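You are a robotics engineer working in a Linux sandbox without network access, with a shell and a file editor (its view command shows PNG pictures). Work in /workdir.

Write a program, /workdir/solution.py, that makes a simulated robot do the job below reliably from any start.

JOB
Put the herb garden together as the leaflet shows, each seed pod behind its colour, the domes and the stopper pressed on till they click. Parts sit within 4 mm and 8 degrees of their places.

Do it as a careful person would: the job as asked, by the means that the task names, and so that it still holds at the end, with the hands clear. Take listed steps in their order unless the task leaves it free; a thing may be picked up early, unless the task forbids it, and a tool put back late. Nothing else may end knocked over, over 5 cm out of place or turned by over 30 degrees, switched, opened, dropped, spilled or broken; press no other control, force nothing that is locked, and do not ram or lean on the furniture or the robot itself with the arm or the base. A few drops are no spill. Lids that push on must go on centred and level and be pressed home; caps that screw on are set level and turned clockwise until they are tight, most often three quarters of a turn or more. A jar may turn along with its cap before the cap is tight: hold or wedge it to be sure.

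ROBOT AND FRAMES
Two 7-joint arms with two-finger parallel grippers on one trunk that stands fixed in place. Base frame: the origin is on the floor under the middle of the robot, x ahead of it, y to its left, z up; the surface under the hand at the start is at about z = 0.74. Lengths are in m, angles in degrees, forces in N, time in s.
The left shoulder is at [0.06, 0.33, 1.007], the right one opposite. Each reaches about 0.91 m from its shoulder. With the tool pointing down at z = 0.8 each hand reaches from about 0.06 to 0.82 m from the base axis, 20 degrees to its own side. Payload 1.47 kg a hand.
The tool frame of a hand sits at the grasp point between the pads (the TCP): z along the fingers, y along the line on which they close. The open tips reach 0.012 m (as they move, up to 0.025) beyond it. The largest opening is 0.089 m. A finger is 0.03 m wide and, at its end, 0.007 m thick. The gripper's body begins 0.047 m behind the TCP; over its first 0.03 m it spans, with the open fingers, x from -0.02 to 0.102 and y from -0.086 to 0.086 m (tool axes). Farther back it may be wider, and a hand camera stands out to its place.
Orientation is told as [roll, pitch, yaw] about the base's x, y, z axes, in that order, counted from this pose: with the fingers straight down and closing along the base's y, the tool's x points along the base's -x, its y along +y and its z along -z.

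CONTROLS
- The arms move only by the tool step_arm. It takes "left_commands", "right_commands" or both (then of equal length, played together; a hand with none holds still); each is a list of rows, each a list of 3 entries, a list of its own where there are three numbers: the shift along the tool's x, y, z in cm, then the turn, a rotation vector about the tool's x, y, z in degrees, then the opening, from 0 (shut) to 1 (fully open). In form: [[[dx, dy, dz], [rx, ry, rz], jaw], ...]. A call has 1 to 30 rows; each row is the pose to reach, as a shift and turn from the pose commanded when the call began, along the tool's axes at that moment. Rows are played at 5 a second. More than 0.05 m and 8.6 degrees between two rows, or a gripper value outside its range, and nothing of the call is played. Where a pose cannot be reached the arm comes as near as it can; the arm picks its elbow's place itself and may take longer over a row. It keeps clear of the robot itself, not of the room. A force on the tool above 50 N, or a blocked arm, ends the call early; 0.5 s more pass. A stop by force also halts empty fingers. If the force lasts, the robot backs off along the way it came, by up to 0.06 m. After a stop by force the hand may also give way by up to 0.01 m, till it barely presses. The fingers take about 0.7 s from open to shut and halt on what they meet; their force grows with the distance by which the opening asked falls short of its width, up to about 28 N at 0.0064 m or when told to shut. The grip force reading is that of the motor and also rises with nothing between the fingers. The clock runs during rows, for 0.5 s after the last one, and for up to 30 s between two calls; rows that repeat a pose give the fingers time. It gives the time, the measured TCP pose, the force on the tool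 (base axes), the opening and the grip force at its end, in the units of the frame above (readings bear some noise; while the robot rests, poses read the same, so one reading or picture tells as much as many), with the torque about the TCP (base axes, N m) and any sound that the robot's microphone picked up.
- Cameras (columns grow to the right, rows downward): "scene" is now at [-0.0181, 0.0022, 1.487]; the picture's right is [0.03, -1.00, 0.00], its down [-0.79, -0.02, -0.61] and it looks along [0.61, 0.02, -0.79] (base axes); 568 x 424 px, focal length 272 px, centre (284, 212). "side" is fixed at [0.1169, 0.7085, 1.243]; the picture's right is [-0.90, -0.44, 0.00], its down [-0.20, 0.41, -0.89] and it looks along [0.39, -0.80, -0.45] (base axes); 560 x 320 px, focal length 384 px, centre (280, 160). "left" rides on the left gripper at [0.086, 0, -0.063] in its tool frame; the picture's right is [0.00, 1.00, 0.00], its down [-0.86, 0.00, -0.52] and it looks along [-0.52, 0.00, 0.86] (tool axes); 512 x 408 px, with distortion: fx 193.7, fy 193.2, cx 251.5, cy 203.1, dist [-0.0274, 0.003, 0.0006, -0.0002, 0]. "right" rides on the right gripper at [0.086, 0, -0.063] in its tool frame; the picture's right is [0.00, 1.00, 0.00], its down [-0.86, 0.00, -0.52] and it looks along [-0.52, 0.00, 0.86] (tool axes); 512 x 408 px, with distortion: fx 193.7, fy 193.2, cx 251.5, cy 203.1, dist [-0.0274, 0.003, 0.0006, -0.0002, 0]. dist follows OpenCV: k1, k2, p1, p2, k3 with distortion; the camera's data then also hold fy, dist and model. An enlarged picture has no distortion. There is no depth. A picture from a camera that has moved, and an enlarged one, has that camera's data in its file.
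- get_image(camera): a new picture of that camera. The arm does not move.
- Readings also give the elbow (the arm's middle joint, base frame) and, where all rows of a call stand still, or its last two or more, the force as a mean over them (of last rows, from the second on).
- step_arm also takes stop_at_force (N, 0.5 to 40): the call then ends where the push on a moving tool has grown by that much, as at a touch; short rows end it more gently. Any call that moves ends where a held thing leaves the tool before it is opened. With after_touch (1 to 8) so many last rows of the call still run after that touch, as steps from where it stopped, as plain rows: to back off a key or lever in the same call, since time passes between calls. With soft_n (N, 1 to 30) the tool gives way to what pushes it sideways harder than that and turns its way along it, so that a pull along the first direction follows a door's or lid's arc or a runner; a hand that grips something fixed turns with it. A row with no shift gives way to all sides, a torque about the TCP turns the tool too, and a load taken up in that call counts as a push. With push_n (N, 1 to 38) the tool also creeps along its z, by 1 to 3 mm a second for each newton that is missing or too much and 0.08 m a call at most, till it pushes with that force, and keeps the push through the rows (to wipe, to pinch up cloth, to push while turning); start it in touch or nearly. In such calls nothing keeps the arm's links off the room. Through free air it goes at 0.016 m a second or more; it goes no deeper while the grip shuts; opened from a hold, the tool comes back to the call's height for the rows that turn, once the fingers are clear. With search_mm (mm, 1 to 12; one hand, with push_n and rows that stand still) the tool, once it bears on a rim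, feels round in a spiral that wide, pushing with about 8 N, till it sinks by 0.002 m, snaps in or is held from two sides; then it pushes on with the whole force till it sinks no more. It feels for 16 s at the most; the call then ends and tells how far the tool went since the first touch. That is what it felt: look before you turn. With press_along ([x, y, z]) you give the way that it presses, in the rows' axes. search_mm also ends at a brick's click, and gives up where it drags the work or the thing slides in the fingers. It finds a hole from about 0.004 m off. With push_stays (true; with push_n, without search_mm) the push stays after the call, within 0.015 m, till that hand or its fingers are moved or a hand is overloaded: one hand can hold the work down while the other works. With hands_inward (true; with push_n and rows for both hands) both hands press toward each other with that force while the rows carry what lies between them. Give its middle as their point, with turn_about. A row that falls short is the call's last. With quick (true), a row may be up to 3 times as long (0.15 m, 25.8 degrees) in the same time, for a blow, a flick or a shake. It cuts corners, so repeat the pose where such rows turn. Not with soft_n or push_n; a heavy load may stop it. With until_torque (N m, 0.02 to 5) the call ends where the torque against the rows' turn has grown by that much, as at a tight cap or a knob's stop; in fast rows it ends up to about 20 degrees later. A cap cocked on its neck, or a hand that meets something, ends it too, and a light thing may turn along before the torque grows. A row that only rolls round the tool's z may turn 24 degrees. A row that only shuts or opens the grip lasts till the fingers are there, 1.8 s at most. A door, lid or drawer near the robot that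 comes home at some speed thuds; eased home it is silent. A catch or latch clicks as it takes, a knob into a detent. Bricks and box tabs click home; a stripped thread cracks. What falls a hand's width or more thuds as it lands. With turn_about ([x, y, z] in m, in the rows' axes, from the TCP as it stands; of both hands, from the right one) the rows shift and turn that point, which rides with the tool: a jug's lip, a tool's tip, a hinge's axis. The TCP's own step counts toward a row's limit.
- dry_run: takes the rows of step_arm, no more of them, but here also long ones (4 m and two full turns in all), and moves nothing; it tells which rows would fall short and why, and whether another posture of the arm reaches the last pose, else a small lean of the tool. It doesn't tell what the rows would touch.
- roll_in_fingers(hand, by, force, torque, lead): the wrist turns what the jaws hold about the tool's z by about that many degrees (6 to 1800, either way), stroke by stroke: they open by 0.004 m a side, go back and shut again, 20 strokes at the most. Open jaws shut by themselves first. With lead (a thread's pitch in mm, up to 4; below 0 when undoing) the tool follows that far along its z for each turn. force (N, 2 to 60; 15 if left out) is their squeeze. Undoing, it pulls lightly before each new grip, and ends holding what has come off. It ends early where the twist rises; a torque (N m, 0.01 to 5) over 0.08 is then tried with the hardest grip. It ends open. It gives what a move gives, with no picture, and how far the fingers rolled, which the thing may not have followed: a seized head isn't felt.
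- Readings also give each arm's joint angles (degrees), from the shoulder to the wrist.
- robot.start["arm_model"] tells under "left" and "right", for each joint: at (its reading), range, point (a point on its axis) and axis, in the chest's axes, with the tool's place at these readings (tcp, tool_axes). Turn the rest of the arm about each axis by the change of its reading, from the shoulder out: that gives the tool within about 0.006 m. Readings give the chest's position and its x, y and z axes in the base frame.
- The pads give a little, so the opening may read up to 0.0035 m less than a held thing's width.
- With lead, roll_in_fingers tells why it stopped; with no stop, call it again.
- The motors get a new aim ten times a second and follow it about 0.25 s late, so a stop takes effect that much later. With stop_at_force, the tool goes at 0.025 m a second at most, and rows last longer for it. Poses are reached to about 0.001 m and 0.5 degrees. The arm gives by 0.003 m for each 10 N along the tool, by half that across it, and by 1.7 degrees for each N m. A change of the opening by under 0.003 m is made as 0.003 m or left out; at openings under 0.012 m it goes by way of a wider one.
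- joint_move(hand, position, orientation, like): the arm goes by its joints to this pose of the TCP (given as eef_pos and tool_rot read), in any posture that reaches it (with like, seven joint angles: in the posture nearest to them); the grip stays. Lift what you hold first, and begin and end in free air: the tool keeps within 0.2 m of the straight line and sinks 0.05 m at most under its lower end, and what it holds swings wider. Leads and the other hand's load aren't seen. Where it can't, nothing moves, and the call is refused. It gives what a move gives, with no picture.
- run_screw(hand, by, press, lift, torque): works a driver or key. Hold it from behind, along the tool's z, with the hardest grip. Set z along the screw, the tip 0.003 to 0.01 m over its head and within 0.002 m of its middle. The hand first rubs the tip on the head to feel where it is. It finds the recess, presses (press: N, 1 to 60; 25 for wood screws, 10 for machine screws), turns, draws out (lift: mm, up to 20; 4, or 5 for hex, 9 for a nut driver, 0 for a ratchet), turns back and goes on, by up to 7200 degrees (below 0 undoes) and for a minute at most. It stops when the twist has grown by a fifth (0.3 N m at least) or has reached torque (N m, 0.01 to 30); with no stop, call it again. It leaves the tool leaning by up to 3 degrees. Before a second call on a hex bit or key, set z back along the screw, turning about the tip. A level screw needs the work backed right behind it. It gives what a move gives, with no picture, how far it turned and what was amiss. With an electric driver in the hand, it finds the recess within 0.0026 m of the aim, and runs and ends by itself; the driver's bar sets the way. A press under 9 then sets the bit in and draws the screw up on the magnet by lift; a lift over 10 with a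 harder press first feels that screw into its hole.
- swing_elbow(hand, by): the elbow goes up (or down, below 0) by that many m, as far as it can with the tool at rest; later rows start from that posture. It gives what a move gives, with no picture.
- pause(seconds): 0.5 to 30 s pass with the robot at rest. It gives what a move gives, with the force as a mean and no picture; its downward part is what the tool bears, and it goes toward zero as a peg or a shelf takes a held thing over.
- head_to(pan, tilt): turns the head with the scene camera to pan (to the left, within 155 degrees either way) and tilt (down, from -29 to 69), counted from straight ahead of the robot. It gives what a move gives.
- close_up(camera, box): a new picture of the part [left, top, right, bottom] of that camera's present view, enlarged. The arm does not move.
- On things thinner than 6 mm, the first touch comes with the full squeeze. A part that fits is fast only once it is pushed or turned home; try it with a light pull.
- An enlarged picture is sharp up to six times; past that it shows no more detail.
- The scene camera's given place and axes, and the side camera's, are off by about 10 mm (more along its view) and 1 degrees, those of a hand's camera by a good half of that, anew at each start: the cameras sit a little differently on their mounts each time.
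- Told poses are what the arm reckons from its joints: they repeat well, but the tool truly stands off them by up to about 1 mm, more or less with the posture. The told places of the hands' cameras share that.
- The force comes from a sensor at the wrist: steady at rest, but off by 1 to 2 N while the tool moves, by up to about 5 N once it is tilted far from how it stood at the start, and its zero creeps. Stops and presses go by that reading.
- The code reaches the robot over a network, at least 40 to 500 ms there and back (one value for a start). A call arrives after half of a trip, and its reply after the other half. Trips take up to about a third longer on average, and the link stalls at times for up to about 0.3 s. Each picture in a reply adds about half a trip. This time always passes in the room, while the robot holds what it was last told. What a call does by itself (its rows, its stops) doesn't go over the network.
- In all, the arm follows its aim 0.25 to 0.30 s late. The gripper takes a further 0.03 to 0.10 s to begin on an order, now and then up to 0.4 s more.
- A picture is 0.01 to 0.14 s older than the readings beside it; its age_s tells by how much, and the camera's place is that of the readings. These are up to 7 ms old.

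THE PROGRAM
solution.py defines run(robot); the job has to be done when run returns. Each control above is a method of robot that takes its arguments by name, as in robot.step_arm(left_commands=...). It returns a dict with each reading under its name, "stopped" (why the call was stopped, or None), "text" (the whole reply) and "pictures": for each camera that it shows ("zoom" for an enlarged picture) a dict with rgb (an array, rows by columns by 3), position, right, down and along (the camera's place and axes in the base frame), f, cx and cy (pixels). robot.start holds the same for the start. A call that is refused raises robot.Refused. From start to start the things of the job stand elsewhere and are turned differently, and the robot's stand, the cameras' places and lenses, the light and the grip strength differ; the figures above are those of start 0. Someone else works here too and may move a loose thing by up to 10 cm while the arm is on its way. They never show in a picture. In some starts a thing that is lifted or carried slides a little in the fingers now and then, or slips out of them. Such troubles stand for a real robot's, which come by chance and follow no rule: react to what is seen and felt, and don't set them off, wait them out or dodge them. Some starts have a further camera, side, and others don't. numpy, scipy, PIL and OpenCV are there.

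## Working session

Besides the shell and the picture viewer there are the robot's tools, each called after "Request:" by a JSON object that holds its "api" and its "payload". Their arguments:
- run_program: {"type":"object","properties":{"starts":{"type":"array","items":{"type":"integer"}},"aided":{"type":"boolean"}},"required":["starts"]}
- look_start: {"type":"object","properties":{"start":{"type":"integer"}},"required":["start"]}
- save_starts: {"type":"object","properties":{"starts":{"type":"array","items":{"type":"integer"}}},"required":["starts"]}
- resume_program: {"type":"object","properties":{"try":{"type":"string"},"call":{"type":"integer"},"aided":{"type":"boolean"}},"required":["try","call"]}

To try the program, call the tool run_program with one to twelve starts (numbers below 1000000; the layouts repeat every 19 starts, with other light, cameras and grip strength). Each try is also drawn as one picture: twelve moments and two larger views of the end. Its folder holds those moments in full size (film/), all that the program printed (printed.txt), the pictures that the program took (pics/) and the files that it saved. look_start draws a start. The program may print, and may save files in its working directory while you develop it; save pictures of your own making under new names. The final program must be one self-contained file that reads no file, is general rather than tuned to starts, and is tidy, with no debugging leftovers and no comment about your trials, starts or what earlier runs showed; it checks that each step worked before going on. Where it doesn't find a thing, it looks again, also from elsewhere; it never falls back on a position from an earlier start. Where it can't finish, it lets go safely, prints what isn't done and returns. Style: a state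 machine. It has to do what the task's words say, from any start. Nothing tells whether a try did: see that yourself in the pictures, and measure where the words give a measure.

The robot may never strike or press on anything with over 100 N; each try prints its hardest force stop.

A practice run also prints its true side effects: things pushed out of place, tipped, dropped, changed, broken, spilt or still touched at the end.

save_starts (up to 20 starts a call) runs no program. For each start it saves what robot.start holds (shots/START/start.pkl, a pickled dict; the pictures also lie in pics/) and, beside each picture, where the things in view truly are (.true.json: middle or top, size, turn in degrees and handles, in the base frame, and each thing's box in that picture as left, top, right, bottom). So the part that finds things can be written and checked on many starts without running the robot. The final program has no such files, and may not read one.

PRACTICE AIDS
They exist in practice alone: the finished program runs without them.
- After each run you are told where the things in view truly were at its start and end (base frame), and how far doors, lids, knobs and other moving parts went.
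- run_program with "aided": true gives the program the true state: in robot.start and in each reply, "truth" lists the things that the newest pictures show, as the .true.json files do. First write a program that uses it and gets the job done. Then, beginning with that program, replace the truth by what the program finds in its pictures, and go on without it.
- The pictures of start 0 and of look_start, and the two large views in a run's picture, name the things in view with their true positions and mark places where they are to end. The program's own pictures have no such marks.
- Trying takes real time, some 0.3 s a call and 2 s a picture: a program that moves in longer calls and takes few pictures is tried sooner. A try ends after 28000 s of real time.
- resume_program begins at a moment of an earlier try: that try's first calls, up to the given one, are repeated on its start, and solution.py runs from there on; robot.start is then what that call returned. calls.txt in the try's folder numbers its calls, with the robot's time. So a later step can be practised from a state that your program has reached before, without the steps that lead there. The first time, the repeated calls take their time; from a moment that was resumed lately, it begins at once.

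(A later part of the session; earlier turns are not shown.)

```bash
cd /workdir/dev; sed -n 1080,1420p core.py
```

```text
class Terrain:
    """The heights of all that stands on the table, as they are and widened by several margins."""

    CELL, CORNER, SIZE = 2 * MM, np.array([0.0, -0.9]), (560, 900)
    PLOT = 4    # cells to the side of a plot, the unit of coarser maps
    MARGINS = (2, 4, 8, 16, 28)
    COSTS = np.array([np.inf, 1.0, 0.5, 0.2, 0.05, 0.0])

    def __init__(self, fixtures, things):
        heights = np.full(self.SIZE, TABLE, np.float32)
        triangles = np.concatenate([np.zeros((0, 3, 3))] + [apply(t.pose, t.shape.triangles) for t in things])
        for triangle in triangles[np.argsort(triangles[..., 2].max(1))]:
            cv2.fillConvexPoly(heights, self.cells(triangle)[:, ::-1].astype(np.int32), triangle[:, 2].max())
        self.heights = np.maximum(heights, fixtures)
        self.widened = [cv2.dilate(self.heights, disc(round(margin * MM / self.CELL))) for margin in self.MARGINS]

    @classmethod
    def cells(cls, points):
        return np.clip(((points[..., :2] - cls.CORNER) / cls.CELL).round(), 0, np.subtract(cls.SIZE, 1)).astype(int)

    @classmethod
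    def plots(cls, height):
        """The middles of all plots, at a height."""
        index = np.dstack(np.indices(np.floor_divide(cls.SIZE, cls.PLOT)))
        return np.insert((index + 0.5) * cls.PLOT * cls.CELL + cls.CORNER, 2, height, -1)

    def headroom(self, points, margin=None):
        """How far each set of points (last but one axis) stays above the terrain."""
        heights = self.heights if margin is None else self.widened[self.MARGINS.index(margin)]
        return (points[..., 2] - heights[tuple(np.moveaxis(self.cells(points), -1, 0))]).min(-1)

    def crowding(self, points):
        """A cost for each set of points that grows as they come nearer to anything."""
        return self.COSTS[sum(self.headroom(points, margin) > 0.5 * MM for margin in self.MARGINS)]


def map_fixtures(views, things):
    """Heights of the large things on the table that are no parts of the kit.

    They stand where no view shows the ground, and reach up as far as no view sees past them.
    """
    layers = [np.where(covered(view, things, 5), np.nan, bareness(view)) for view in views]
    bare = best_sample(views, layers, Terrain.plots(TABLE))
    standing = ndimage.binary_opening(ndimage.binary_closing(bare < 0.3), np.ones((5, 5)))
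    heights = np.zeros(standing.shape, np.float32)
    for z in TABLE + np.arange(0, 0.28, 0.02):
        standing &= ~ndimage.binary_opening(best_sample(views, layers, Terrain.plots(z)) > 0.3)
        heights[standing] = z + 0.02
    return np.kron(heights, np.ones((Terrain.PLOT,) * 2, np.float32))


def map_floors(views, things):
    """For each plot, the height of the open table or open tray that the views show there; else NaN."""
    masks = [covered(view, things, 2) for view in views]
    wood, tray = (best_sample(views, [np.where(mask, np.nan, likeness(view, *ground)) for view, mask in zip(views, masks)],
                              Terrain.plots(TABLE)) for ground in (WOOD, TRAY))
    open_ = [ndimage.binary_erosion(ndimage.median_filter((one > 0.4) & (one > other), 3), np.ones((5, 5)))
             for one, other in ((wood, tray), (tray, wood))]
    return np.select(open_, (TABLE, TRAY_FLOOR), np.nan)


def tool_costs(hand, tools, opening, terrain, lift, least_room=-0.15):
    """How awkward it is to come down on each of many tool poses from `lift` above; infinite if it can't be done."""
    costs, joints = np.full(len(tools), np.inf), np.zeros((len(tools), 7))
    index = np.flatnonzero((tools[:, 2, 2] < -0.4) & (np.abs(tools[:, 2, 1]) < 0.65)
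                           & (length(tools[:, :2, 3] - hand.arm.shoulder[:2]) < 0.9))
    if len(index):
        costs[index] = terrain.crowding(spread_out(hand_points(opening), tools[index])) + 8 * tools[index, 2, 1] ** 2
        index = index[np.isfinite(costs[index])]
    if len(index):
        found, room = hand.arm.inverse(np.concatenate([tools[index], [raised(tool, lift) for tool in tools[index]]]))
        room = np.minimum(*np.split(room, 2))
        joints[index] = found[:len(index)]
        costs[index] += np.where(room > least_room, 1.2 * (1 - room) ** 2, np.inf)
    return costs, joints


def ladder(hand, tool, points, seed=None):
    """A tool pose raised ever higher over the loose parts, as far as the arm reaches, each with its joints."""
    lifts = TABLE + LOOSE_HEIGHT - apply(tool, points)[:, 2].min() + np.arange(0, 0.34, 0.02)
    poses = [raised(tool, max(0, lift)) for lift in lifts]
    return [(place, joints) for place, joints, room in zip(poses, *hand.arm.inverse(poses, seed)) if room > -0.3]


def route(hand, target, terrain, load):
    """A low and clear way to a pose: a pose to rise to, then poses with their joints to swing to."""
    points = np.concatenate([hand_points(round(hand.opening, 3)), load])
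    halfway = (hand.pose[:3, 3] + target[:3, 3]) / 2
    inward = 0.12 * unit((hand.arm.shoulder - halfway) * (1, 1, 0))
    first = ladder(hand, hand.pose, points, hand.joints) or [(hand.pose, hand.joints)]
    last = ladder(hand, target, points)
    ways = [[first, last]] + [[first, ladder(hand, pose(place, target[:3, :3]), points), last]
                              for place in (hand.pose[:3, 3], halfway + inward)]
    best, most = None, 2 * MM
    for level, way in sorted(itertools.product(range(17), range(3)), key=lambda pair: pair[0] + 4 * pair[1]):
        if all(ways[way]) and most < 0.028:
            stops = [rungs[min(level, len(rungs) - 1)] for rungs in ways[way]]
            path = np.concatenate([np.linspace(a[1], b[1], 50) for a, b in zip(stops, stops[1:])])
            headroom = terrain.headroom(spread_out(points, hand.arm.forward(path)[0]), 16).min()
            if headroom > most + 2 * MM:
                best, most = stops, headroom
    if best is None:
        raise Setback(f"there is no clear way for the {hand.side} hand")
    return best[0][0], best[1:]


# ----------------------------------------------------------------------------------------------
# What is known of the table
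# ----------------------------------------------------------------------------------------------


class Scene:
    """The garden as far as it is built, the loose parts, and the heights of everything else."""

    def __init__(self):
        self.seats, self.herbs = leaflet(HERBS), None
        self.built, self.loose, self.lost = {}, [], []
        self.fixtures, self.floors = np.full(Terrain.SIZE, TABLE + 0.15, np.float32), None
        self.random = np.random.default_rng(0)
        self.extent = np.zeros((0, 2))     # points that are known to lie over the table

    def things(self, *without):
        return [thing for thing in [*self.built.values(), *self.loose] if thing not in without]

    def terrain(self, *without):
        return Terrain(self.fixtures, self.things(*without))

    def open_seats(self):
        return [seat for seat in self.seats if seat.name not in self.built]

    def missing(self, kind):
        """How many parts of a kind are still to be found."""
        return sum(seat.kind is kind for seat in self.open_seats()) - sum(thing.kind is kind for thing in self.loose)

    def lose(self, things, fallen=False):
        for thing in things:
            thing.stray = fallen
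        self.lost += [thing for thing in things if thing not in self.lost]
        self.loose = [thing for thing in self.loose if thing not in things]

    def seat_places(self, seat):
        """The poses in which a part sits rightly in a seat."""
        places = self.built["tank"].pose @ seat.pose @ seat.kind.likes
        return places[places[:, 2, 2] > 0.9]

    def spare_places(self, thing, rest, count):
        """Poses in which a part may be put aside on open ground, mostly well clear of others and near the robot."""
        spots = Terrain.plots(0)[np.isfinite(self.floors)]
        spots = spots[spatial.Delaunay(self.extent).find_simplex(spots[:, :2]) >= 0].repeat(4, 0)
        footprint, places = np.concatenate([rest.inside, rest.beside[0]]), []
        for x, y, _ in spots[np.argsort(length(spots) + self.random.uniform(0, 1, len(spots)) ** 0.3)]:
            yaw = self.random.uniform(0, 360)
            floors = self.floors[tuple((Terrain.cells(apply(flat_pose(x, y, 0, yaw), footprint)) // Terrain.PLOT).T)]
            if np.ptp(floors) == 0 and len(places) < 3 * count:
                places.append(flat_pose(x, y, floors[0], yaw))
        places = np.reshape(places, (-1, 4, 4))
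        crowding = self.terrain(thing).crowding(spread_out(rest.beside[0] + 0.02 * UP, places))
        return list(places[crowding <= np.sort(crowding)[:count // 2].max(initial=0)][:count] @ rest.pose)

    def move_garden(self, motion):
        """Moves all that is built along the table, as far as a motion does."""
        tank = self.built["tank"].pose
        moved = motion @ tank
        motion = flat_pose(*moved[:2, 3], TABLE, bearing(moved[:3, 0])) @ inverse(tank)
        for thing in self.built.values():
            thing.pose = motion @ thing.pose

    def find_garden(self, views):
        """Finds where the garden stands, by its deck once that is on and else by its tank."""
        kind = KINDS["deck" if "deck" in self.built else "tank"]
        base = self.built.get(kind.name)
        guesses = [base.pose] if base else []
        guesses += [thing.pose for thing in detect(views, kind, self.loose, 1, base.pose[2, 3] if base else TABLE, 0)]
        fits = [Fit(showing(views, guess[:3, 3], 0), kind.shape, guess, (2, 2, 0, 0, 0, 1), guess, self.things(base))
                for guess in guesses]
        if not any(fit.quality > 0.25 for fit in fits):
            raise Setback(f"the {kind.name} is not in sight")
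        fit = likeliest(*fits, doubt=1.15 if base else 1)
        if base is None:
            self.built[kind.name] = Thing(kind, fit.pose)
        elif fit.guess is not base.pose:
            self.move_garden(fit.pose @ inverse(base.pose))

    def take_stock(self, views):
        """Finds the garden and the loose parts that are not where they were; fallen ones need a closer look."""
        self.lose([thing for thing in self.loose if not still_there(views, thing, self.things(thing))])
        self.find_garden(views)
        known, fallen = len(self.loose), [thing.kind for thing in self.lost if thing.stray]
        for kind in filter(self.missing, KINDS.values()):
            self.loose += detect(views, kind, self.things(), self.missing(kind))
        self.fixtures, self.floors = map_fixtures(views, self.things()), map_floors(views, self.things())
        self.extent = np.vstack([self.extent] + [apply(t.pose, t.shape.corners[::7])[:, :2] for t in self.things()])
        self.lose([thing for thing in self.loose[known:] if thing.kind in fallen])
        self.lost = [thing for thing in self.lost if self.missing(thing.kind)]
        if "deck" in self.built and self.herbs is None:
            self.herbs = read_labels(views, self.built["deck"])
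            self.seats = leaflet(self.herbs)


# ----------------------------------------------------------------------------------------------
# The job
# ----------------------------------------------------------------------------------------------


class State(enum.Enum):
    CALIBRATE = enum.auto()
    SURVEY = enum.auto()
    SEARCH = enum.auto()
    CHOOSE = enum.auto()
    APPROACH = enum.auto()
    GRASP = enum.auto()
    CARRY = enum.auto()
    FEEL = enum.auto()
    ALIGN = enum.auto()
    INSERT = enum.auto()
    RELEASE = enum.auto()
    CHECK = enum.auto()
    PRESS = enum.auto()
    PUT_ASIDE = enum.auto()
    RECOVER = enum.auto()
    FINISH = enum.auto()
    DONE = enum.auto()


class Gardener:
    """The state machine.  Each state is the method of its name, and returns the state to follow."""

    HOVER = 0.07
    PEEK = 0.035
    PATIENCE = 16
    STATIONS = [(0.41, 0.4), (0.41, 0.12), (0.55, 0.1), (0.55, 0.45), (0.33, 0.55), (0.33, 0.0)]
    NUDGES = [(0, 0), (0, 0), (0.7, 0), (-0.7, 0), (0, 0.7), (0, -0.7), (1.4, 0), (-1.4, 0)]

    def __init__(self, robot):
        self.robot = robot
        self.hands = [Hand(robot, "left"), Hand(robot, "right")]
        self.scene = Scene()
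        self.hand = self.hands[0]
        self.seat = self.thing = self.grip = None
        self.held = None        # the part's pose in the tool's frame
        self.aim = None         # the tool's pose with the part in its place
        self.fitting = None     # the part's place in the frame of the part that it goes into
        self.site = None        # the pose of that other part, as last measured
        self.detour = None      # where to put the part aside, if it can't go straight to its place
        self.failed = None      # the state of the last setback
        self.setbacks = 0       # in this step of the leaflet
        self.misses = 0         # with this hold of the part
        self.short = 0.0        # how far above its place the part was let go
        self.presses = 0        # since the part was let go
        self.picks = []         # the tool poses tried in this step
        self.home = False       # whether the part has clicked or been felt to be home
        self.doubts = []

    def run(self):
        state = State.CALIBRATE
        while state is not State.DONE:
            if self.setbacks >= self.PATIENCE:
                state = State.FINISH
            try:
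                state = getattr(self, state.name.lower())()
            except (Setback, self.robot.Refused) as problem:
                print(f"{self.seat.name if self.seat else 'start'}: {problem}")
                self.failed, self.setbacks = state, self.setbacks + 1
                state = State.DONE if state is State.FINISH else State.RECOVER

    # Getting about and looking

    def travel(self, target, jaw=None):
        """Takes the working hand, with what it holds, over everything to a pose."""
        hand = self.hand
        if hand.held_width:
            start, stops = route(hand, target, self.scene.terrain(self.thing), apply(self.held, self.thing.kind.box))
        else:
            start, stops = route(hand, target, self.scene.terrain(), np.zeros((0, 3)))
        if start[2, 3] - hand.height > 3 * MM:
            hand.move(start, rest=0)
        for stop in stops:
            hand.swing(*stop)
        hand.move(target, jaw, rest=2)

    def park(self):
        place = pose((0.35, 0.45 * self.hand.sign, TABLE + 0.36), tool_axes(0))
        if length(place[:3, 3] - self.hand.pose[:3, 3]) > 0.02:
            self.travel(place)

    def use(self, hand):
        """Parks the other hand and works on with this one."""
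        self.hand = next(other for other in self.hands if other is not hand)
        self.park()
        self.hand = hand

    def overview(self, hand):
        """Pictures of a hand's half of the table from high above; from more places after setbacks."""
        self.use(hand)
        views = []
        for ahead, aside in self.STATIONS[:2 + 2 * (self.setbacks // 2)]:
            self.travel(pose((ahead, aside * hand.sign, TABLE + 0.36), tool_axes(0, 32)), FULL_OPENING)
            views.append(hand.picture([96, 0, 416, 256]))
        return views

    def look_around(self, point, radius, sides):
        """Pictures of a point from several sides, each given by the tool's heading and lean."""
        hand, terrain, views = self.hand, self.scene.terrain(), []
        for heading, lean in sides:
            axes = tool_axes(bearing(point - hand.arm.shoulder) + heading + 7 * self.setbacks, lean)
            station = pose(point - 0.19 * axes[:, 2], axes)
            if np.isfinite(tool_costs(hand, station[None], FULL_OPENING, terrain, 0, -0.2)[0][0]):
                self.travel(station)
                views.append(hand.look(point, radius))
        return views

    def locate(self, slack):
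        """Measures the loose part, expected within about `slack` mm of where it was, and tells how far off it is."""
        thing, kind, rest = self.thing, self.thing.kind, self.thing.rest
        view = self.hand.look(thing.middle, max(0.06, thing.shape.radius))
        yaw, play = kind.rests[rest].turns * slack / 2, 3 * kind.ranged
        level, askew = ((kind.stretch * slack, slack, *free, yaw) for free in ((play / 3, 0, 0), (play, play, play)))
        fit = likeliest(*[Fit([view], thing.shape, guess, spread, thing.frame, self.scene.things(thing))
                          for guess, spread in ((thing.pose, level), (thing.pose, askew), (thing.twin, level))])
        if fit.quality < 0.3:
            self.scene.lose([thing])
            raise Setback("the part is not where it was")
        before, thing.pose = thing.pose, fit.pose
        if fit.guess is not before:
            raise Setback("the part rests another way than it seemed")
        return length(fit.change[:2]) * MM

    def measure_hold(self, view):
        """Measures how the part sits in the fingers, in which it may have slid or turned."""
        hand, thing = self.hand, self.thing
        fits = {doubt: Fit([view], thing.shape, hand.pose @ self.held, spread, hand.pads)
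                for doubt, spread in thing.kind.slips.items()}
        fit = fits[max(fits, key=lambda doubt: fits[doubt].quality / doubt)]
        if fit.quality < 0.25:
            raise Setback("the part does not show in the fingers as it should")
        thing.pose, self.held = fit.pose, inverse(hand.pose) @ fit.pose

    def take_sight(self, views, close):
        """Measures the part and its place in one more picture and aims anew; tells how far off the part is."""
        hand, seat, thing = self.hand, self.seat, self.thing
```

```bash
cd /workdir/dev; sed -n 1420,1760p core.py
```

```text
        hand, seat, thing = self.hand, self.seat, self.thing
        host = self.scene.built[seat.host]
        place = self.aim @ self.held
        mouth = place[:3, 3] + seat.depth * UP
        radius = 0.04 if close and seat.name != "deck" else np.clip(thing.shape.radius, 0.07, 0.13)
        views.append(hand.look((mouth + (hand.pose @ self.held)[:3, 3]) / 2, radius))
        self.measure_hold(views[-1])
        views[-1].screens.append((thing.shape, thing.pose))
        leans, turns = 0.7 * (seat.host == "post"), 0.8 * (not host.kind.round)
        site = Fit(views, host.shape, host.pose, (3, 3, 0.7 * thing.kind.ranged, leans, leans, turns), pose(mouth),
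                   self.scene.things(host, thing))
        if site.quality < 0.25:
            raise Setback(f"the {seat.host} is not where it was")
        self.site = site.pose
        self.aim = site.pose @ self.fitting @ inverse(self.held)
        return length((self.aim @ self.held - thing.pose)[:2, 3])

    def let_go(self):
        hand = self.hand
        hand.held_width = 0.0
        hand.move(jaw=self.grip.opening)
        hand.move(raised(hand.pose, self.HOVER), step=0.025, rest=2)

    # Planning

    def place_costs(self, hand, opening, held, places, terrain, least_room=-0.15):
        """Tool poses that put a held part at each of some places, with their costs and joints."""
        tools = places @ inverse(held)
        short = 0 if self.seat.force else self.seat.free
        costs, joints = tool_costs(hand, pose(short * UP) @ tools, opening, terrain,
                                   self.seat.depth + self.PEEK - short, least_room)
        mouths = places[:, None, :3, 3] + (self.seat.depth + 2 * MM) * UP
        eyes = (tools @ hand.lens)[:, None, :3, 3] + self.seat.depth * UP
        sights = mouths + np.linspace(0.3, 0.8, 50)[:, None] * (eyes - mouths)
        return tools, costs + 0.6 * (terrain.headroom(sights) < 0), joints

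    def plans(self, thing, grips, places):
        """The ways to take a part to one of some places: their cost, the hand, the grip and the part's pose."""
        terrain, likes = self.scene.terrain(thing), thing.pose @ thing.kind.likes
        for hand, grip in itertools.product(self.hands, grips):
            tools = likes @ grip.tool
            costs, joints = tool_costs(hand, tools, grip.opening, terrain, self.HOVER)
            if np.isfinite(costs).any():
                _, later, later_joints = self.place_costs(hand, grip.opening, inverse(grip.tool), places, terrain)
                rolls = np.abs(joints[:, 6:] - later_joints[:, 6]) + 0.5 * np.abs(joints[:, 6:] - hand.joints[6])
                costs += (later + rolls / 1200).min(1, initial=np.inf) + grip.cost + 0.1 * (hand is not self.hand)
                for pick in self.picks:
                    alike = length(turn_vector(pick[:3, :3].T @ tools[:, :3, :3])) < 25
                    costs += 0.5 * alike * (length(tools[:, :3, 3] - pick[:3, 3]) < 0.025)
                if np.isfinite(costs).any():
                    yield costs.min(), thing, hand, grip, likes[costs.argmin()]

    def detours(self, thing, places):
        """Plans that turn a fallen part, or else move a part to where it is easier to take; and where they put it."""
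        kind, rest = thing.kind, thing.rest
        fallen = kind.round and rest > 0
        grips = kind.turners[rest - 1] if fallen else kind.grips
        for goal in (rest - 1, rest) if fallen else (rest,):
            spare = [place @ kind.likes for place in self.scene.spare_places(thing, kind.rests[goal], 40)
                     if fallen or any(plan[0] < 2 for plan in self.plans(Thing(kind, place), grips, places))]
            spare = np.reshape(spare, (-1, 4, 4))
            plans = list(self.plans(thing, grips, spare))
            if plans:
                return plans, spare
        return [], None

    def take_aim(self, places):
        """Picks the easiest way to put the held part at one of some places."""
        hand, terrain = self.hand, self.scene.terrain(self.thing)
        tools, costs, joints = self.place_costs(hand, self.grip.opening, self.held, places, terrain, -0.3)
        if not np.isfinite(costs).any():
            raise Setback("the place is out of reach with this hold")
        self.aim = tools[(costs + np.abs(joints[:, 6] - hand.joints[6]) / 1200).argmin()]

    # States

    def calibrate(self):
        """Finds how a camera sits on its hand, by looking at one large part from several sides."""
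        hand = next(hand for hand in self.hands if not hand.calibrated)
        hand.mount = np.eye(4)
        views = self.overview(hand)
        hand.wood = wood_tint(views)
        mark = find_mark(views, hand)
        self.scene.fixtures = map_fixtures(views, [mark])
        seen = showing(views, mark.middle, 40)
        seen += self.look_around(mark.middle, mark.shape.radius, ((-100, 0), (0, 25), (10, 0), (80, 0), (155, -15)))
        if sum(fit_mount(seen, hand, mark) < 1.5) < max(4, len(seen) - 2 - self.setbacks):
            raise Setback(f"the {hand.side} camera's pictures do not agree")
        hand.calibrated, self.setbacks = True, 0
        return State.SURVEY if all(hand.calibrated for hand in self.hands) else State.CALIBRATE

    def survey(self):
        """Looks over the whole table."""
        hands = sorted(self.hands, key=lambda hand: hand is not self.hand)
        self.scene.take_stock([view for hand in hands for view in self.overview(hand)])
        return State.SEARCH if self.scene.lost else State.CHOOSE

    def search(self):
        """Looks for lost parts, in any pose, round where each was last."""
        scene = self.scene
        for thing in scene.lost[::-1]:
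            thing.stray = False
            if scene.missing(thing.kind):
                point = np.append(thing.middle[:2], TABLE + 0.06)
                self.use(min(self.hands, key=lambda hand: length(point - hand.arm.shoulder)))
                views = self.look_around(point, 0.14, ((-110, -15), (-20, 0), (10, 30), (80, -15), (165, -20)))
                found = find_stray(views, thing, scene.things()) if len(views) > 1 else []
                scene.fixtures[Terrain(0, found).widened[-1] > TABLE + MM] = 0
                scene.loose += found
        return State.CHOOSE

    def choose(self):
        """Takes the leaflet's next step, and picks the part, the hand and the grip for it."""
        if not self.scene.open_seats():
            return State.FINISH
        self.seat = self.scene.open_seats()[0]
        kind, places = self.seat.kind, self.scene.seat_places(self.seat)
        things = [thing for thing in self.scene.loose if thing.kind is kind]
        things = [thing for thing in things if thing.stray] or things
        if not things:
            raise Setback("the part is not in sight")
        plans = [plan for thing in things for plan in self.plans(thing, kind.grips, places)]
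        self.detour = None
        for thing in things:
            if not plans and self.setbacks:
                plans, self.detour = self.detours(thing, places)
        if not plans:
            self.scene.lose(things)
            raise Setback("no hand can take the part to its place")
        _, self.thing, hand, self.grip, self.thing.pose = min(plans, key=lambda plan: plan[0])
        self.picks.append(self.thing.pose @ self.grip.tool)
        self.use(hand)
        return State.APPROACH

    def approach(self):
        """Goes over the part and makes sure of where it is."""
        self.travel(raised(self.thing.pose @ self.grip.tool, self.HOVER), self.grip.opening)
        self.locate(3)
        return State.GRASP

    def grasp(self):
        """Comes down round the part, looks whether it is still there, takes it and lifts it."""
        hand, thing = self.hand, self.thing
        target = thing.pose @ self.grip.tool
        hand.move(raised(target, min(self.HOVER, thing.top - TABLE + 6 * MM)), rest=0)
        if hand.lower(target[2, 3], 4) and hand.height > target[2, 3] + 2.5 * MM:
            raise Setback("the fingers met something on their way down")
        if self.locate(2) > 4 * MM:
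            raise Setback("the part is not between the fingers")
        idle = hand.force
        hand.move(jaw=0, rest=2)
        if abs(hand.opening - self.grip.width) > 3 * MM:
            raise Setback("the fingers did not close on the part")
        self.held = inverse(hand.pose) @ thing.pose
        self.held[1, 3] = inverse(self.grip.tool)[1, 3]
        hand.held_width, self.misses = hand.opening, 0
        if not hand.lift(0.02, idle):
            hand.held_width = 0.0
            raise Setback("the part is stuck fast")
        return State.CARRY if self.detour is None else State.PUT_ASIDE

    def carry(self):
        """Brings the part to where the camera sees both it and its place."""
        seat = self.seat
        self.take_aim(self.scene.seat_places(seat))
        self.fitting = inverse(self.scene.built[seat.host].pose) @ self.aim @ self.held
        peek = raised(self.aim, seat.depth + self.PEEK)
        if seat.name == "deck":
            peek = shifted(peek, -0.05 * self.scene.built["tank"].pose[:3, 1] - (0.03, 0, 0))
        self.hand.clicked = False
        self.travel(peek)
        return State.ALIGN if seat.kind.ranged else State.FEEL

    def feel(self):
        """Touches the rim of the place with the part's foot, which tells how far from the camera that is."""
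        hand, depth = self.hand, self.seat.depth
        for _ in range(3):
            self.take_sight([], False)
            rim = shifted(self.aim, 8 * MM * self.aim[:3, 1] + depth * UP)
            hand.move(raised(rim, 0.02), step=0.02, rest=2)
            if not hand.lower(rim[2, 3] - 0.015):
                hand.move(raised(rim, self.PEEK), step=0.02)
                raise Setback("the part does not meet the rim of its place")
            place, seen, pads = self.aim @ self.held, hand.pose @ self.held, hand.pads[:3, 3]
            sight, error = (seen - hand.pose @ hand.lens @ hand.mount)[:3, 3], rim[2, 3] - hand.height
            foot = seen[:3, 3] + sight * error / sight[2]
            pitch = turn(np.degrees(np.cross(unit(seen[:3, 3] - pads), unit(foot - pads))))
            self.held = inverse(hand.pose) @ pose(foot, pitch @ seen[:3, :3])
            self.aim = place @ inverse(self.held)
            hand.move(raised(hand.pose, 0.015), rest=0)
            hand.move(raised(self.aim, depth + 0.02), rest=3)
            if abs(error) < 4.5 * MM:
                return State.ALIGN
        raise Setback("the part's foot is not where it shows")

    def align(self):
        """Brings the part just over its place, measuring both in the same pictures."""
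        hand, seat, views = self.hand, self.seat, []
        self.take_sight([] if seat.name == "deck" else views, False)
        hand.move(raised(self.aim, seat.depth + self.PEEK / 2), step=0.03, rest=0)
        for _ in range(3):
            hand.move(raised(self.aim, seat.depth + seat.gap), step=0.02, rest=3)
            if self.take_sight(views, True) < 0.8 * MM:
                break
        if seat.name not in ("filter", "lamp"):
            self.scene.move_garden(self.site @ inverse(self.scene.built[seat.host].pose))
        return State.INSERT

    def insert(self):
        """Lowers the part into its place, giving way sideways where it catches, and pushes it home."""
        hand, seat = self.hand, self.seat
        ahead = unit(self.aim[:3, 0] * (1, 1, 0))
        nudge_ahead, nudge_aside = self.NUDGES[self.misses]
        target = shifted(self.aim, MM * (nudge_ahead * ahead + nudge_aside * np.cross(UP, ahead)))
        hand.move(raised(target, seat.depth + 3 * MM), rest=2)
        idle, bottom, before = hand.force, target[2, 3], np.inf
        while bottom + seat.free < hand.height < before - MM:
            if not hand.lower(bottom - 7 * MM):
                raise Setback("the part meets nothing in its place")
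            before = hand.height
            if hand.height > bottom + seat.free:
                hand.press(5, idle, soft_n=1.5)
        if hand.height > bottom + seat.slack:
            if hand.lift(bottom + seat.depth + 0.01 - hand.height, idle):
                raise Setback("the part does not go in")
        elif seat.force and not hand.clicked:
            hand.press(seat.force, idle)
        self.aim[:2, 3] = hand.pose[:2, 3]
        return State.RELEASE

    def release(self):
        self.thing.pose, self.short = self.aim @ self.held, max(0, self.hand.height - self.aim[2, 3])
        self.let_go()
        self.presses, self.home = 0, self.hand.clicked or not self.seat.force
        return State.CHECK

    def check(self):
        """Makes sure that the part sits in its place; one that sits askew and has not clicked is taken again."""
        thing, seat, scene = self.thing, self.seat, self.scene
        view = self.hand.look(thing.middle, max(0.05, 1.25 * thing.shape.radius))
        turns, rise = 1.0 * (not thing.kind.round), min(10, 0.5 * self.short / MM)
        fit = likeliest(*[Fit([view], thing.shape, thing.pose, spread, pose(thing.pose[:3, 3]), scene.things(thing))
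                          for spread in ((1.5, 1.5, 1 + rise, 1.5, 1.5, turns), (4, 4, 5 + rise, 7, 7, 3 * turns))])
        drift = (fit.pose - thing.pose)[:3, 3]
        askew = length(drift) > (8 if self.presses else 4) * MM or angle_between(fit.pose[:3, 2], UP) > seat.slant
        if fit.quality < 0.25 and not self.hand.clicked:
            scene.lose([thing], fallen=True)
            raise Setback("the part is not in its place")
        if askew and not self.hand.clicked:
            thing.pose, thing.stray = fit.pose, True
            raise Setback("the part sits askew")
        if seat.force and fit.quality > 0.25 and not askew:
            thing.pose = shifted(thing.pose, drift * (1, 1, 0))
            scene.move_garden(pose((thing.pose - scene.built["tank"].pose @ seat.pose)[:3, 3]))
        if not self.home:
            if self.presses < 3:
                return State.PRESS
            self.doubts.append(seat.name)
        scene.loose.remove(thing)
        scene.built[seat.name], thing.pose = thing, scene.built["tank"].pose @ seat.pose
        self.setbacks, self.picks = 0, []
        return State.SURVEY if seat.name == "deck" else State.CHOOSE

    def press(self):
        """Presses on the part with the shut finger tips until it clicks, or is felt to be home."""
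        hand, axes = self.hand, self.aim[:3, :3]
        top = np.append(self.thing.middle[:2], self.thing.top)
        corner = -0.015 * np.sign(axes[2, 0]) * (abs(axes[2, 0]) > 0.08)
        target = pose(top - axes @ (corner, 0, tip_reach(0)), axes)
        self.presses += 1
        hand.move(raised(target, 0.03), jaw=0)
        hand.move(raised(target, 0.012), rest=2)
        idle = hand.force
        if not hand.lower(target[2, 3] - 5 * MM):
            raise Setback("the finger tips do not meet the part")
        for force in (30, 38):
            if not self.home:
                hand.press(force, idle)
                self.home = hand.clicked if self.seat.clicks else hand.height < target[2, 3] + 1.5 * MM
        hand.move(raised(hand.pose, 0.015), rest=0)
        hand.move(raised(self.aim, self.HOVER), jaw=self.grip.opening, rest=3)
        return State.CHECK

    def put_aside(self):
        """Puts the held part down on open ground: for a detour, or else where it was found."""
        hand, thing = self.hand, self.thing
        if self.detour is None or self.misses > 1:
            spare = [thing.origin, *self.scene.spare_places(thing, thing.kind.rests[0], 10)]
            self.detour = np.concatenate([place @ thing.kind.likes for place in spare])
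        self.take_aim(self.detour)
        self.travel(raised(self.aim, 0.025))
        hand.lower(self.aim[2, 3] - 8 * MM, 2)
        thing.origin = thing.pose = self.aim @ self.held
        thing.stray = False
        self.let_go()
        self.setbacks += 1
        return State.SURVEY

    def recover(self):
        """Gets the hand free after a setback, and decides where to take up the work."""
        hand = self.hand
        if hand.held_width:
            self.misses += 1
            tries = len(self.NUDGES) if self.failed is State.INSERT else 2
            return State.CARRY if self.detour is None and self.misses < tries else State.PUT_ASIDE
        if self.failed in (State.FEEL, State.ALIGN, State.INSERT):
            return State.RELEASE
        if self.failed in (State.CARRY, State.PUT_ASIDE):
            self.thing.pose = hand.pose @ self.held
            self.scene.lose([self.thing], fallen=True)
        puzzled = self.failed in (State.APPROACH, State.GRASP) and self.setbacks % 2 == 0
        if puzzled:
            self.scene.lose([self.thing])
        if self.failed in (State.APPROACH, State.CHECK) and self.thing in self.scene.loose and not hand.stopped:
            return State.CHOOSE
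        if hand.height < TABLE + 0.3 and self.grip:
            self.let_go()
        if puzzled:
            return State.SEARCH
        return State.SURVEY if all(hand.calibrated for hand in self.hands) else State.CALIBRATE

    def finish(self):
        """Tells how far the job got, puts down what is held and takes the hands away."""
        undone = [seat.name for seat in self.scene.open_seats()] + [f"{name} not pressed home" for name in self.doubts]
        print("Not done: " + ", ".join(undone) if undone else "The herb garden is put together.")
        if self.hand.held_width:
            with contextlib.suppress(Setback, self.robot.Refused):
                self.put_aside()
        if self.hand.held_width:
            self.hand.lower(TABLE)
            self.let_go()
        self.park()
        return State.DONE


def run(robot):
    Gardener(robot).run()
```

```bash
cd /workdir; ls runs | tail -20; cat runs/040_start108/printed.txt | tail; ls runs/040_start108 | head -20; grep -n "lamp" -i runs/040_start108/log.txt | tail -40
```

```text
038_start81
038_start82
038_start83
038_start85
039_start100
039_start101
039_start102
039_start103
039_start104
039_start105
039_start106
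039_start107
040_start108
040_start109
040_start110
040_start111
040_start112
040_start113
040_start114
040_start115
[436] lamp: the part sits askew
[459] The herb garden is put together.
calls.txt
f023_calibrate.jpg
f046_calibrate.jpg
f060_survey.jpg
f063_approach.jpg
f066_grasp.jpg
f073_align.jpg
f076_align.jpg
f078_align.jpg
f080_align.jpg
f087_check.jpg
f095_check.jpg
f098_approach.jpg
f101_grasp.jpg
f109_align.jpg
f112_align.jpg
f114_align.jpg
f121_check.jpg
f135_survey.jpg
f141_approach.jpg
52:    stock tank[523 -52 775]t0 deck[537 198 759]t0 lamp[ 552 -388  762]t0 post[ 525 -482  752]t90 filter[648 332 770]t0 basket[572 332 766]t0 basket[497 330 766]t0 basket[420 329 767]t0 basil[ 400 -403  773]t0 chive[ 395 -278  773]t0 thyme[ 397 -340  773]t0 stopper[ 471 -429  755]t0 dome[ 638 -265  761]t0 dome[ 561 -268  761]t0 dome[ 472 -272  761]t0 ['basil', 'chive', 'thyme']
115:    135 survey   LAMP    q0.72 n197 d[-0.02  0.19 -0.1   0.    0.   -0.02]
130:    stock tank[522 -52 775]t0 lamp[ 552 -388  762]t0 post[ 525 -482  752]t90 basket[572 332 766]t0 basket[497 330 766]t0 basket[420 329 767]t0 basil[ 400 -403  773]t0 chive[ 395 -278  773]t0 thyme[ 397 -340  773]t0 stopper[ 471 -429  755]t0 dome[ 638 -265  761]t0 dome[ 561 -268  761]t0 dome[ 472 -272  761]t0 ['basil', 'chive', 'thyme']
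391:  == lamp right at [ 551.5  -387.81  761.92] heading -88 lean 0
392:    411 approach LAMP    q0.84 n203 d[ 0.27 -0.09 -0.21  0.    0.   -0.01]
393:    411 approach LAMP    q0.88 n204 d[ 0.34  0.01 -0.43  0.29  0.21 -0.06]
394:    411 approach LAMP    q0.39 n192 d[-0.01  0.03 -0.82  0.    0.    0.37]
396:    414 grasp    LAMP    q0.60 n118 d[ 0.19 -0.33  1.11 -0.    0.   -0.01]
397:    414 grasp    LAMP    q0.76 n120 d[ 0.22  0.4   0.04  0.85  0.18 -0.06]
398:    414 grasp    LAMP    q0.31 n218 d[ 0.19  0.45 -0.58  0.    0.   -0.04]
402:    421 align    LAMP    q0.58 n93 d[ 0.98  1.29 -0.24 -0.04  0.01  0.03]
403:    421 align    LAMP    q0.59 n94 d[ 0.69  1.2  -0.49 -0.15  0.08  0.1 ]
404:    421 align    LAMP    q0.60 n97 d[ 0.93  1.48 -0.26 -0.5  -0.03  0.28]
406:    424 align    LAMP    q0.68 n87 d[-1.69  0.45 -1.13 -0.   -0.01  0.08]
407:    424 align    LAMP    q0.67 n86 d[-1.69  0.44 -1.12 -0.01 -0.19  0.11]
408:    424 align    LAMP    q0.65 n85 d[ 0.18  0.18  1.37 -2.5   0.08  1.97]
410:    426 align    LAMP    q0.70 n88 d[ 0.71 -0.2   0.35 -0.   -0.01  0.06]
411:    426 align    LAMP    q0.71 n88 d[ 0.49 -0.28  0.15 -0.03 -0.71  0.07]
412:    426 align    LAMP    q0.69 n87 d[ 0.72 -0.4   0.42 -0.74 -0.5   0.56]
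418:    436 check    LAMP    q0.76 n159 d[ 1.35 -2.2   3.21  0.93  0.37  0.56]
419:    436 check    LAMP    q0.76 n158 d[ 1.38 -2.26  3.25  0.96  0.41  0.58]
420:lamp: the part sits askew
423:  == lamp right at [521.21 -39.53 953.6 ] heading 35 lean 0
424:    439 approach LAMP    q0.84 n199 d[-0.16  0.37 -0.73  0.    0.    0.17]
425:    439 approach LAMP    q0.84 n198 d[-0.3   0.68 -0.24 -0.45  0.28 -0.02]
426:    439 approach LAMP    q0.31 n168 d[0.55 1.68 0.34 0.   0.   0.8 ]
428:    442 grasp    LAMP    q0.73 n181 d[0.03 0.19 0.8  0.   0.   0.21]
429:    442 grasp    LAMP    q0.80 n180 d[-0.1   0.36  1.38 -0.32  0.43 -0.01]
430:    442 grasp    LAMP    q0.23 n168 d[ 0.41 -0.67  0.63 -0.    0.   -0.27]
434:    449 align    LAMP    q0.78 n162 d[-0.28  0.42 -6.5   0.16  0.09  0.04]
435:    449 align    LAMP    q0.79 n163 d[-0.01  0.44 -6.21  0.31  0.34 -0.08]
436:    449 align    LAMP    q0.79 n162 d[ 0.15  0.45 -6.04  0.4   0.41 -0.15]
438:    452 align    LAMP    q0.86 n190 d[ 0.77 -0.01  0.79  0.01  0.01 -0.02]
439:    452 align    LAMP    q0.87 n192 d[ 0.8  -0.01  0.71  0.07  0.32 -0.03]
440:    452 align    LAMP    q0.87 n192 d[ 0.82 -0.02  0.71  0.1   0.4  -0.04]
442:    454 align    LAMP    q0.85 n217 d[ 0.19  0.37 -0.32 -0.01  0.02  0.  ]
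443:    454 align    LAMP    q0.85 n213 d[ 0.25  0.37 -0.41  0.08  0.49 -0.03]
444:    454 align    LAMP    q0.85 n211 d[ 0.27  0.37 -0.43  0.11  0.6  -0.05]
447:    459 check    LAMP    q0.82 n175 d[ 0.52 -1.6  -0.31  1.5   1.86  0.54]
448:    459 check    LAMP    q0.83 n174 d[ 0.5  -1.69 -0.41  1.53  1.83  0.59]
```

```bash
cd /workdir/dev; awk 'length > 120 {print FILENAME": "FNR": "length}' p?_*.py p??_*.py kin.py; python3 -m pyflakes core.py 2>&1 | head; cat tracer.py
```

```text
p5_plan.py: 70: 123
python3.13: No module named pyflakes


# ======== development trace (not part of the program) ========
import os, time, pickle
np.set_printoptions(precision=2, suppress=True, linewidth=200)
_T = dict(truth={}, n=0, state='', t=0, all=None, fits=[], scenes={})
_print = print; _log = open('log.txt', 'w')
def print(*a):
    _print(*a, file=_log, flush=True)
    if not str(a[0]).startswith(('  ', '[')): _print(f'[{_T["n"]}]', *a)
def _truth(lst):
    out = []
    for t in lst:
        n = t['name']; x, y, z = t['centre']
        if 'tray' in n or 'leaf' in n: continue
        out.append((n, np.array(t['centre']), t['yaw'], t['tilt'], t['foot_top_z']))
    return out
class _Rb:
    def __init__(s, r): s._r = r; s.start = r.start; s.Refused = r.Refused
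    def __getattr__(s, k):
        f = getattr(s._r, k)
        def g(**kw):
            try: r = f(**kw)
            except s.Refused as e: print('refused', k, str(e)[:80]); raise
            _T['n'] += 1; _T['t'] = r.get('time_s', _T['t']); _T['last'] = r
            if r.get('heard') or (r.get('stopped') and 'stop_at_force' not in kw): print('    call' if r.get('heard') == 'snap' else 'call', _T['n'], k, 'heard', r.get('heard'), 'stopped', r.get('stopped'))
            if k == 'close_up': _T['truth'] = r.get('truth') or []
            return r
        return g
def _wrap_state(name):
    f = getattr(Gardener, name)
    def g(self):
        _T['state'] = name; _T['g'] = self
        if name in ('choose', 'recover', 'survey', 'finish', 'press', 'put_aside'): print(f'[{_T["n"]} {_T["t"]:.0f}s cpu{time.process_time():.0f}] {name}')
        if name == 'choose': _T['scenes'][_T['n']] = dict(built={k: (t.kind.name, t.pose) for k, t in self.scene.built.items()}, loose=[(t.kind.name, t.pose) for t in self.scene.loose],
            floors=self.scene.floors, extent=self.scene.extent, setbacks=self.setbacks, fixtures=self.scene.fixtures[::4, ::4].copy(), hand=self.hand.side, picks=list(self.picks))
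        r = f(self)
        if name == 'choose' and r.name == 'APPROACH':
            T = self.thing.pose @ self.grip.tool
            print('  ==', self.seat.name, self.hand.side, 'at', self.thing.middle * 1000, 'heading %.0f lean %.0f' % (bearing(np.cross(UP, T[:3, 1])), math.degrees(math.asin(T[2, 0]))))
        if name == 'grasp': print('    call', _T['n'], 'width %.1f' % (self.hand.opening * 1000))
        if name == 'carry': T = self.aim; print('    call', _T['n'], 'place heading %.0f lean %.0f' % (bearing(np.cross(UP, T[:3, 1])), math.degrees(math.asin(T[2, 0]))), self.hand.joints.round())
        return r
    setattr(Gardener, name, g)
for _s in State:
    if _s.name != 'DONE': _wrap_state(_s.name.lower())
_fit = Fit.__init__
def _fit2(self, views, shape, guess, spread, frame=None, others=(), **kw):
    _fit(self, views, shape, guess, spread, frame, others, **kw)
    import sys
    if any(sys._getframe(k).f_code.co_name in ('detect', 'find_stray', 'fit_mount') for k in (1, 2)) or not views: return
    name = [k for k, v in globals().items() if v is shape and k.isupper()][0]
    print(f'    {_T["n"]} {_T["state"]:8s} {name:7s} q{self.quality:.2f} n{self.count} d{self.change}')
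    v = views[-1]; fn = f'f{_T["n"]:03d}_{_T["state"]}.jpg'
    im = cv2.imread(fn) if os.path.exists(fn) else np.clip(v.image, 0, 255).astype('u1')[..., ::-1].copy()
    for u, w in v.edge_points(shape, self.pose, others, 150)[1]: cv2.circle(im, (int(u * 16), int(w * 16)), 12, (0, 0, 255), -1, cv2.LINE_AA, 4)
    cv2.imwrite(fn, im, [cv2.IMWRITE_JPEG_QUALITY, 92])
    _T['fits'].append(dict(n=_T['n'], state=_T['state'], name=name, views=[u.n for u in views], guess=guess, spread=spread, frame=frame, pose=self.pose, q=self.quality,
                           others=[(o.kind.name, o.pose) for o in others]))
Fit.__init__ = _fit2
_view = View.__init__
_T['views'] = {}
def _view2(self, picture, hand):
    _view(self, picture, hand); self.n = _T['n']
    _T['views'][self.n] = dict({k: v for k, v in picture.items() if k != 'rgb'}, T=hand.pose, w=hand.opening, side=hand.side, state=_T['state'], truth=_T['truth'])
View.__init__ = _view2
_lower = Hand.lower
def _lower2(self, height, *a, **kw):
    r = _lower(self, height, *a, **kw); print(f'    {_T["n"]} {_T["state"]:8s} lower {r} -> {(self.height - height) * 1000:.1f} F{self.force}'); return r
Hand.lower = _lower2
_lift = Hand.lift
def _lift2(self, height, idle):
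    r = _lift(self, height, idle); print(f'    {_T["n"]} {_T["state"]:8s} lift {r} dF{self.force - idle}'); return r
Hand.lift = _lift2
_press = Hand.press
def _press2(self, force, idle, **kw):
    p = self.pose[:3, 3]; r = _press(self, force, idle, **kw); print(f'    {_T["n"]} {_T["state"]:8s} press {force} idle{idle} moved{(self.pose[:3, 3] - p) * 1000} F{self.force}'); return r
Hand.press = _press2
_stock = Scene.take_stock
def _stock2(self, *a, **kw):
    r = _stock(self, *a, **kw); print('    stock', *[f'{t.kind.name}{(t.middle * 1000).round().astype(int)}t{angle_between(t.pose[:3, 2], UP):.0f}' for t in self.things() if t in self.loose or t.kind.name == 'tank'], [s.kind.name for s in self.seats[5:8]]); return r
Scene.take_stock = _stock2
_sm = solve_mount
def solve_mount(fits):
    M, P = _sm(fits); print('    mount', M[:3, 3] * 1000, turn_vector(M[:3, :3]), np.array([f.quality for f in fits])); return M, P
_run = run
def run(robot):
    try: _run(_Rb(robot))
    finally:
        g = _T.get('g')
        pickle.dump(dict(fits=_T['fits'], scenes=_T['scenes'], views=_T['views'], hands={h.side: (h.mount, h.wood, h.lens) for h in g.hands}), open('trace.pkl', 'wb'))
```

```bash
cd /workdir; sed -n 395,450p runs/040_start108/log.txt; sed -n 415,440p runs/040_start108/calls.txt | cut -c1-220; cd runs/040_start108; python3 - <<'E'
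import cv2,numpy as np
ims=[cv2.imread(f) for f in ('f421_align.jpg','f424_align.jpg','f426_align.jpg','f436_check.jpg','f452_align.jpg','f454_align.jpg')]
ims=[cv2.resize(i,(500,398)) for i in ims]
cv2.imwrite('/tmp/m.png',np.vstack([np.hstack(ims[:3]),np.hstack(ims[3:])]))
E
```

```text
    413 grasp    lower False -> 0.2 F[-0.5 -0.3  0.1]
    414 grasp    LAMP    q0.60 n118 d[ 0.19 -0.33  1.11 -0.    0.   -0.01]
    414 grasp    LAMP    q0.76 n120 d[ 0.22  0.4   0.04  0.85  0.18 -0.06]
    414 grasp    LAMP    q0.31 n218 d[ 0.19  0.45 -0.58  0.    0.   -0.04]
    417 grasp    lift True dF[ 0.   0.2 -1.2]
    call 417 width 36.0
    call 420 place heading 124 lean 1 [ 34.  14.   4.  90.   0.  77. -87.]
    421 align    LAMP    q0.58 n93 d[ 0.98  1.29 -0.24 -0.04  0.01  0.03]
    421 align    LAMP    q0.59 n94 d[ 0.69  1.2  -0.49 -0.15  0.08  0.1 ]
    421 align    LAMP    q0.60 n97 d[ 0.93  1.48 -0.26 -0.5  -0.03  0.28]
    421 align    POST    q0.78 n78 d[-0.68  0.13  0.1   0.18  0.16  0.03]
    424 align    LAMP    q0.68 n87 d[-1.69  0.45 -1.13 -0.   -0.01  0.08]
    424 align    LAMP    q0.67 n86 d[-1.69  0.44 -1.12 -0.01 -0.19  0.11]
    424 align    LAMP    q0.65 n85 d[ 0.18  0.18  1.37 -2.5   0.08  1.97]
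    424 align    POST    q0.73 n194 d[-0.77  0.39  1.5   0.83  0.59  0.04]
    426 align    LAMP    q0.70 n88 d[ 0.71 -0.2   0.35 -0.   -0.01  0.06]
    426 align    LAMP    q0.71 n88 d[ 0.49 -0.28  0.15 -0.03 -0.71  0.07]
    426 align    LAMP    q0.69 n87 d[ 0.72 -0.4   0.42 -0.74 -0.5   0.56]
    426 align    POST    q0.72 n312 d[-0.94  0.61  1.89  0.77  0.44  0.2 ]
    428 insert   lower True -> 12.7 F[ 0.2 -1.2 -2.6]
    430 insert   press 5 idle[-0.5 -0.3 -1. ] moved[ 0.5 -0.1 -1.3] F[-0.2 -0.9 -0.1]
    431 insert   lower True -> 10.1 F[-0.4 -1.  -1.7]
    433 insert   press 5 idle[-0.5 -0.3 -1. ] moved[-0.6  0.1 -0.7] F[ 0.  -1.7 -0.2]
    436 check    LAMP    q0.76 n159 d[ 1.35 -2.2   3.21  0.93  0.37  0.56]
    436 check    LAMP    q0.76 n158 d[ 1.38 -2.26  3.25  0.96  0.41  0.58]
lamp: the part sits askew
[436 676s cpu95] recover
[436 676s cpu95] choose
  == lamp right at [521.21 -39.53 953.6 ] heading 35 lean 0
    439 approach LAMP    q0.84 n199 d[-0.16  0.37 -0.73  0.    0.    0.17]
    439 approach LAMP    q0.84 n198 d[-0.3   0.68 -0.24 -0.45  0.28 -0.02]
    439 approach LAMP    q0.31 n168 d[0.55 1.68 0.34 0.   0.   0.8 ]
    441 grasp    lower False -> -0.0 F[-0.6 -0.3  0. ]
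    442 grasp    LAMP    q0.73 n181 d[0.03 0.19 0.8  0.   0.   0.21]
    442 grasp    LAMP    q0.80 n180 d[-0.1   0.36  1.38 -0.32  0.43 -0.01]
    442 grasp    LAMP    q0.23 n168 d[ 0.41 -0.67  0.63 -0.    0.   -0.27]
    445 grasp    lift True dF[ 0.1  0.1 -1.2]
    call 445 width 27.2
    call 448 place heading 34 lean 0 [38. 13. -1. 89.  0. 78.  3.]
    449 align    LAMP    q0.78 n162 d[-0.28  0.42 -6.5   0.16  0.09  0.04]
    449 align    LAMP    q0.79 n163 d[-0.01  0.44 -6.21  0.31  0.34 -0.08]
    449 align    LAMP    q0.79 n162 d[ 0.15  0.45 -6.04  0.4   0.41 -0.15]
    449 align    POST    q0.80 n71 d[-0.23  0.74 -0.03 -0.22  0.18  0.09]
    452 align    LAMP    q0.86 n190 d[ 0.77 -0.01  0.79  0.01  0.01 -0.02]
    452 align    LAMP    q0.87 n192 d[ 0.8  -0.01  0.71  0.07  0.32 -0.03]
    452 align    LAMP    q0.87 n192 d[ 0.82 -0.02  0.71  0.1   0.4  -0.04]
    452 align    POST    q0.78 n171 d[-0.12  0.66  0.39  0.01 -0.13  0.09]
    454 align    LAMP    q0.85 n217 d[ 0.19  0.37 -0.32 -0.01  0.02  0.  ]
    454 align    LAMP    q0.85 n213 d[ 0.25  0.37 -0.41  0.08  0.49 -0.03]
    454 align    LAMP    q0.85 n211 d[ 0.27  0.37 -0.43  0.11  0.6  -0.05]
    454 align    POST    q0.72 n276 d[-0.39  0.57  0.52  0.12 -0.23  0.04]
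    456 insert   lower True -> 5.8 F[-0.7 -0.3  0.2]
    459 check    LAMP    q0.82 n175 d[ 0.52 -1.6  -0.31  1.5   1.86  0.54]
    459 check    LAMP    q0.83 n174 d[ 0.5  -1.69 -0.41  1.53  1.83  0.59]
[459 707s cpu98] choose
[459 707s cpu98] finish
415 643.2 s step_arm
416 644.8 s step_arm
417 645.9 s step_arm
418 647.8 s step_arm
419 651.8 s joint_move
420 653.0 s step_arm
421 653.1 s close_up
422 654.4 s step_arm
423 655.8 s step_arm
424 655.9 s close_up
425 657.7 s step_arm
426 657.8 s close_up
427 659.4 s step_arm
428 661.7 s step_arm
429 664.4 s step_arm
430 666.6 s step_arm
431 667.7 s step_arm
432 670.3 s step_arm
433 672.6 s step_arm
434 674.2 s step_arm
435 675.9 s step_arm
436 676.0 s close_up
437 679.5 s joint_move
438 680.9 s step_arm
439 681.0 s close_up
440 682.3 s step_arm
```

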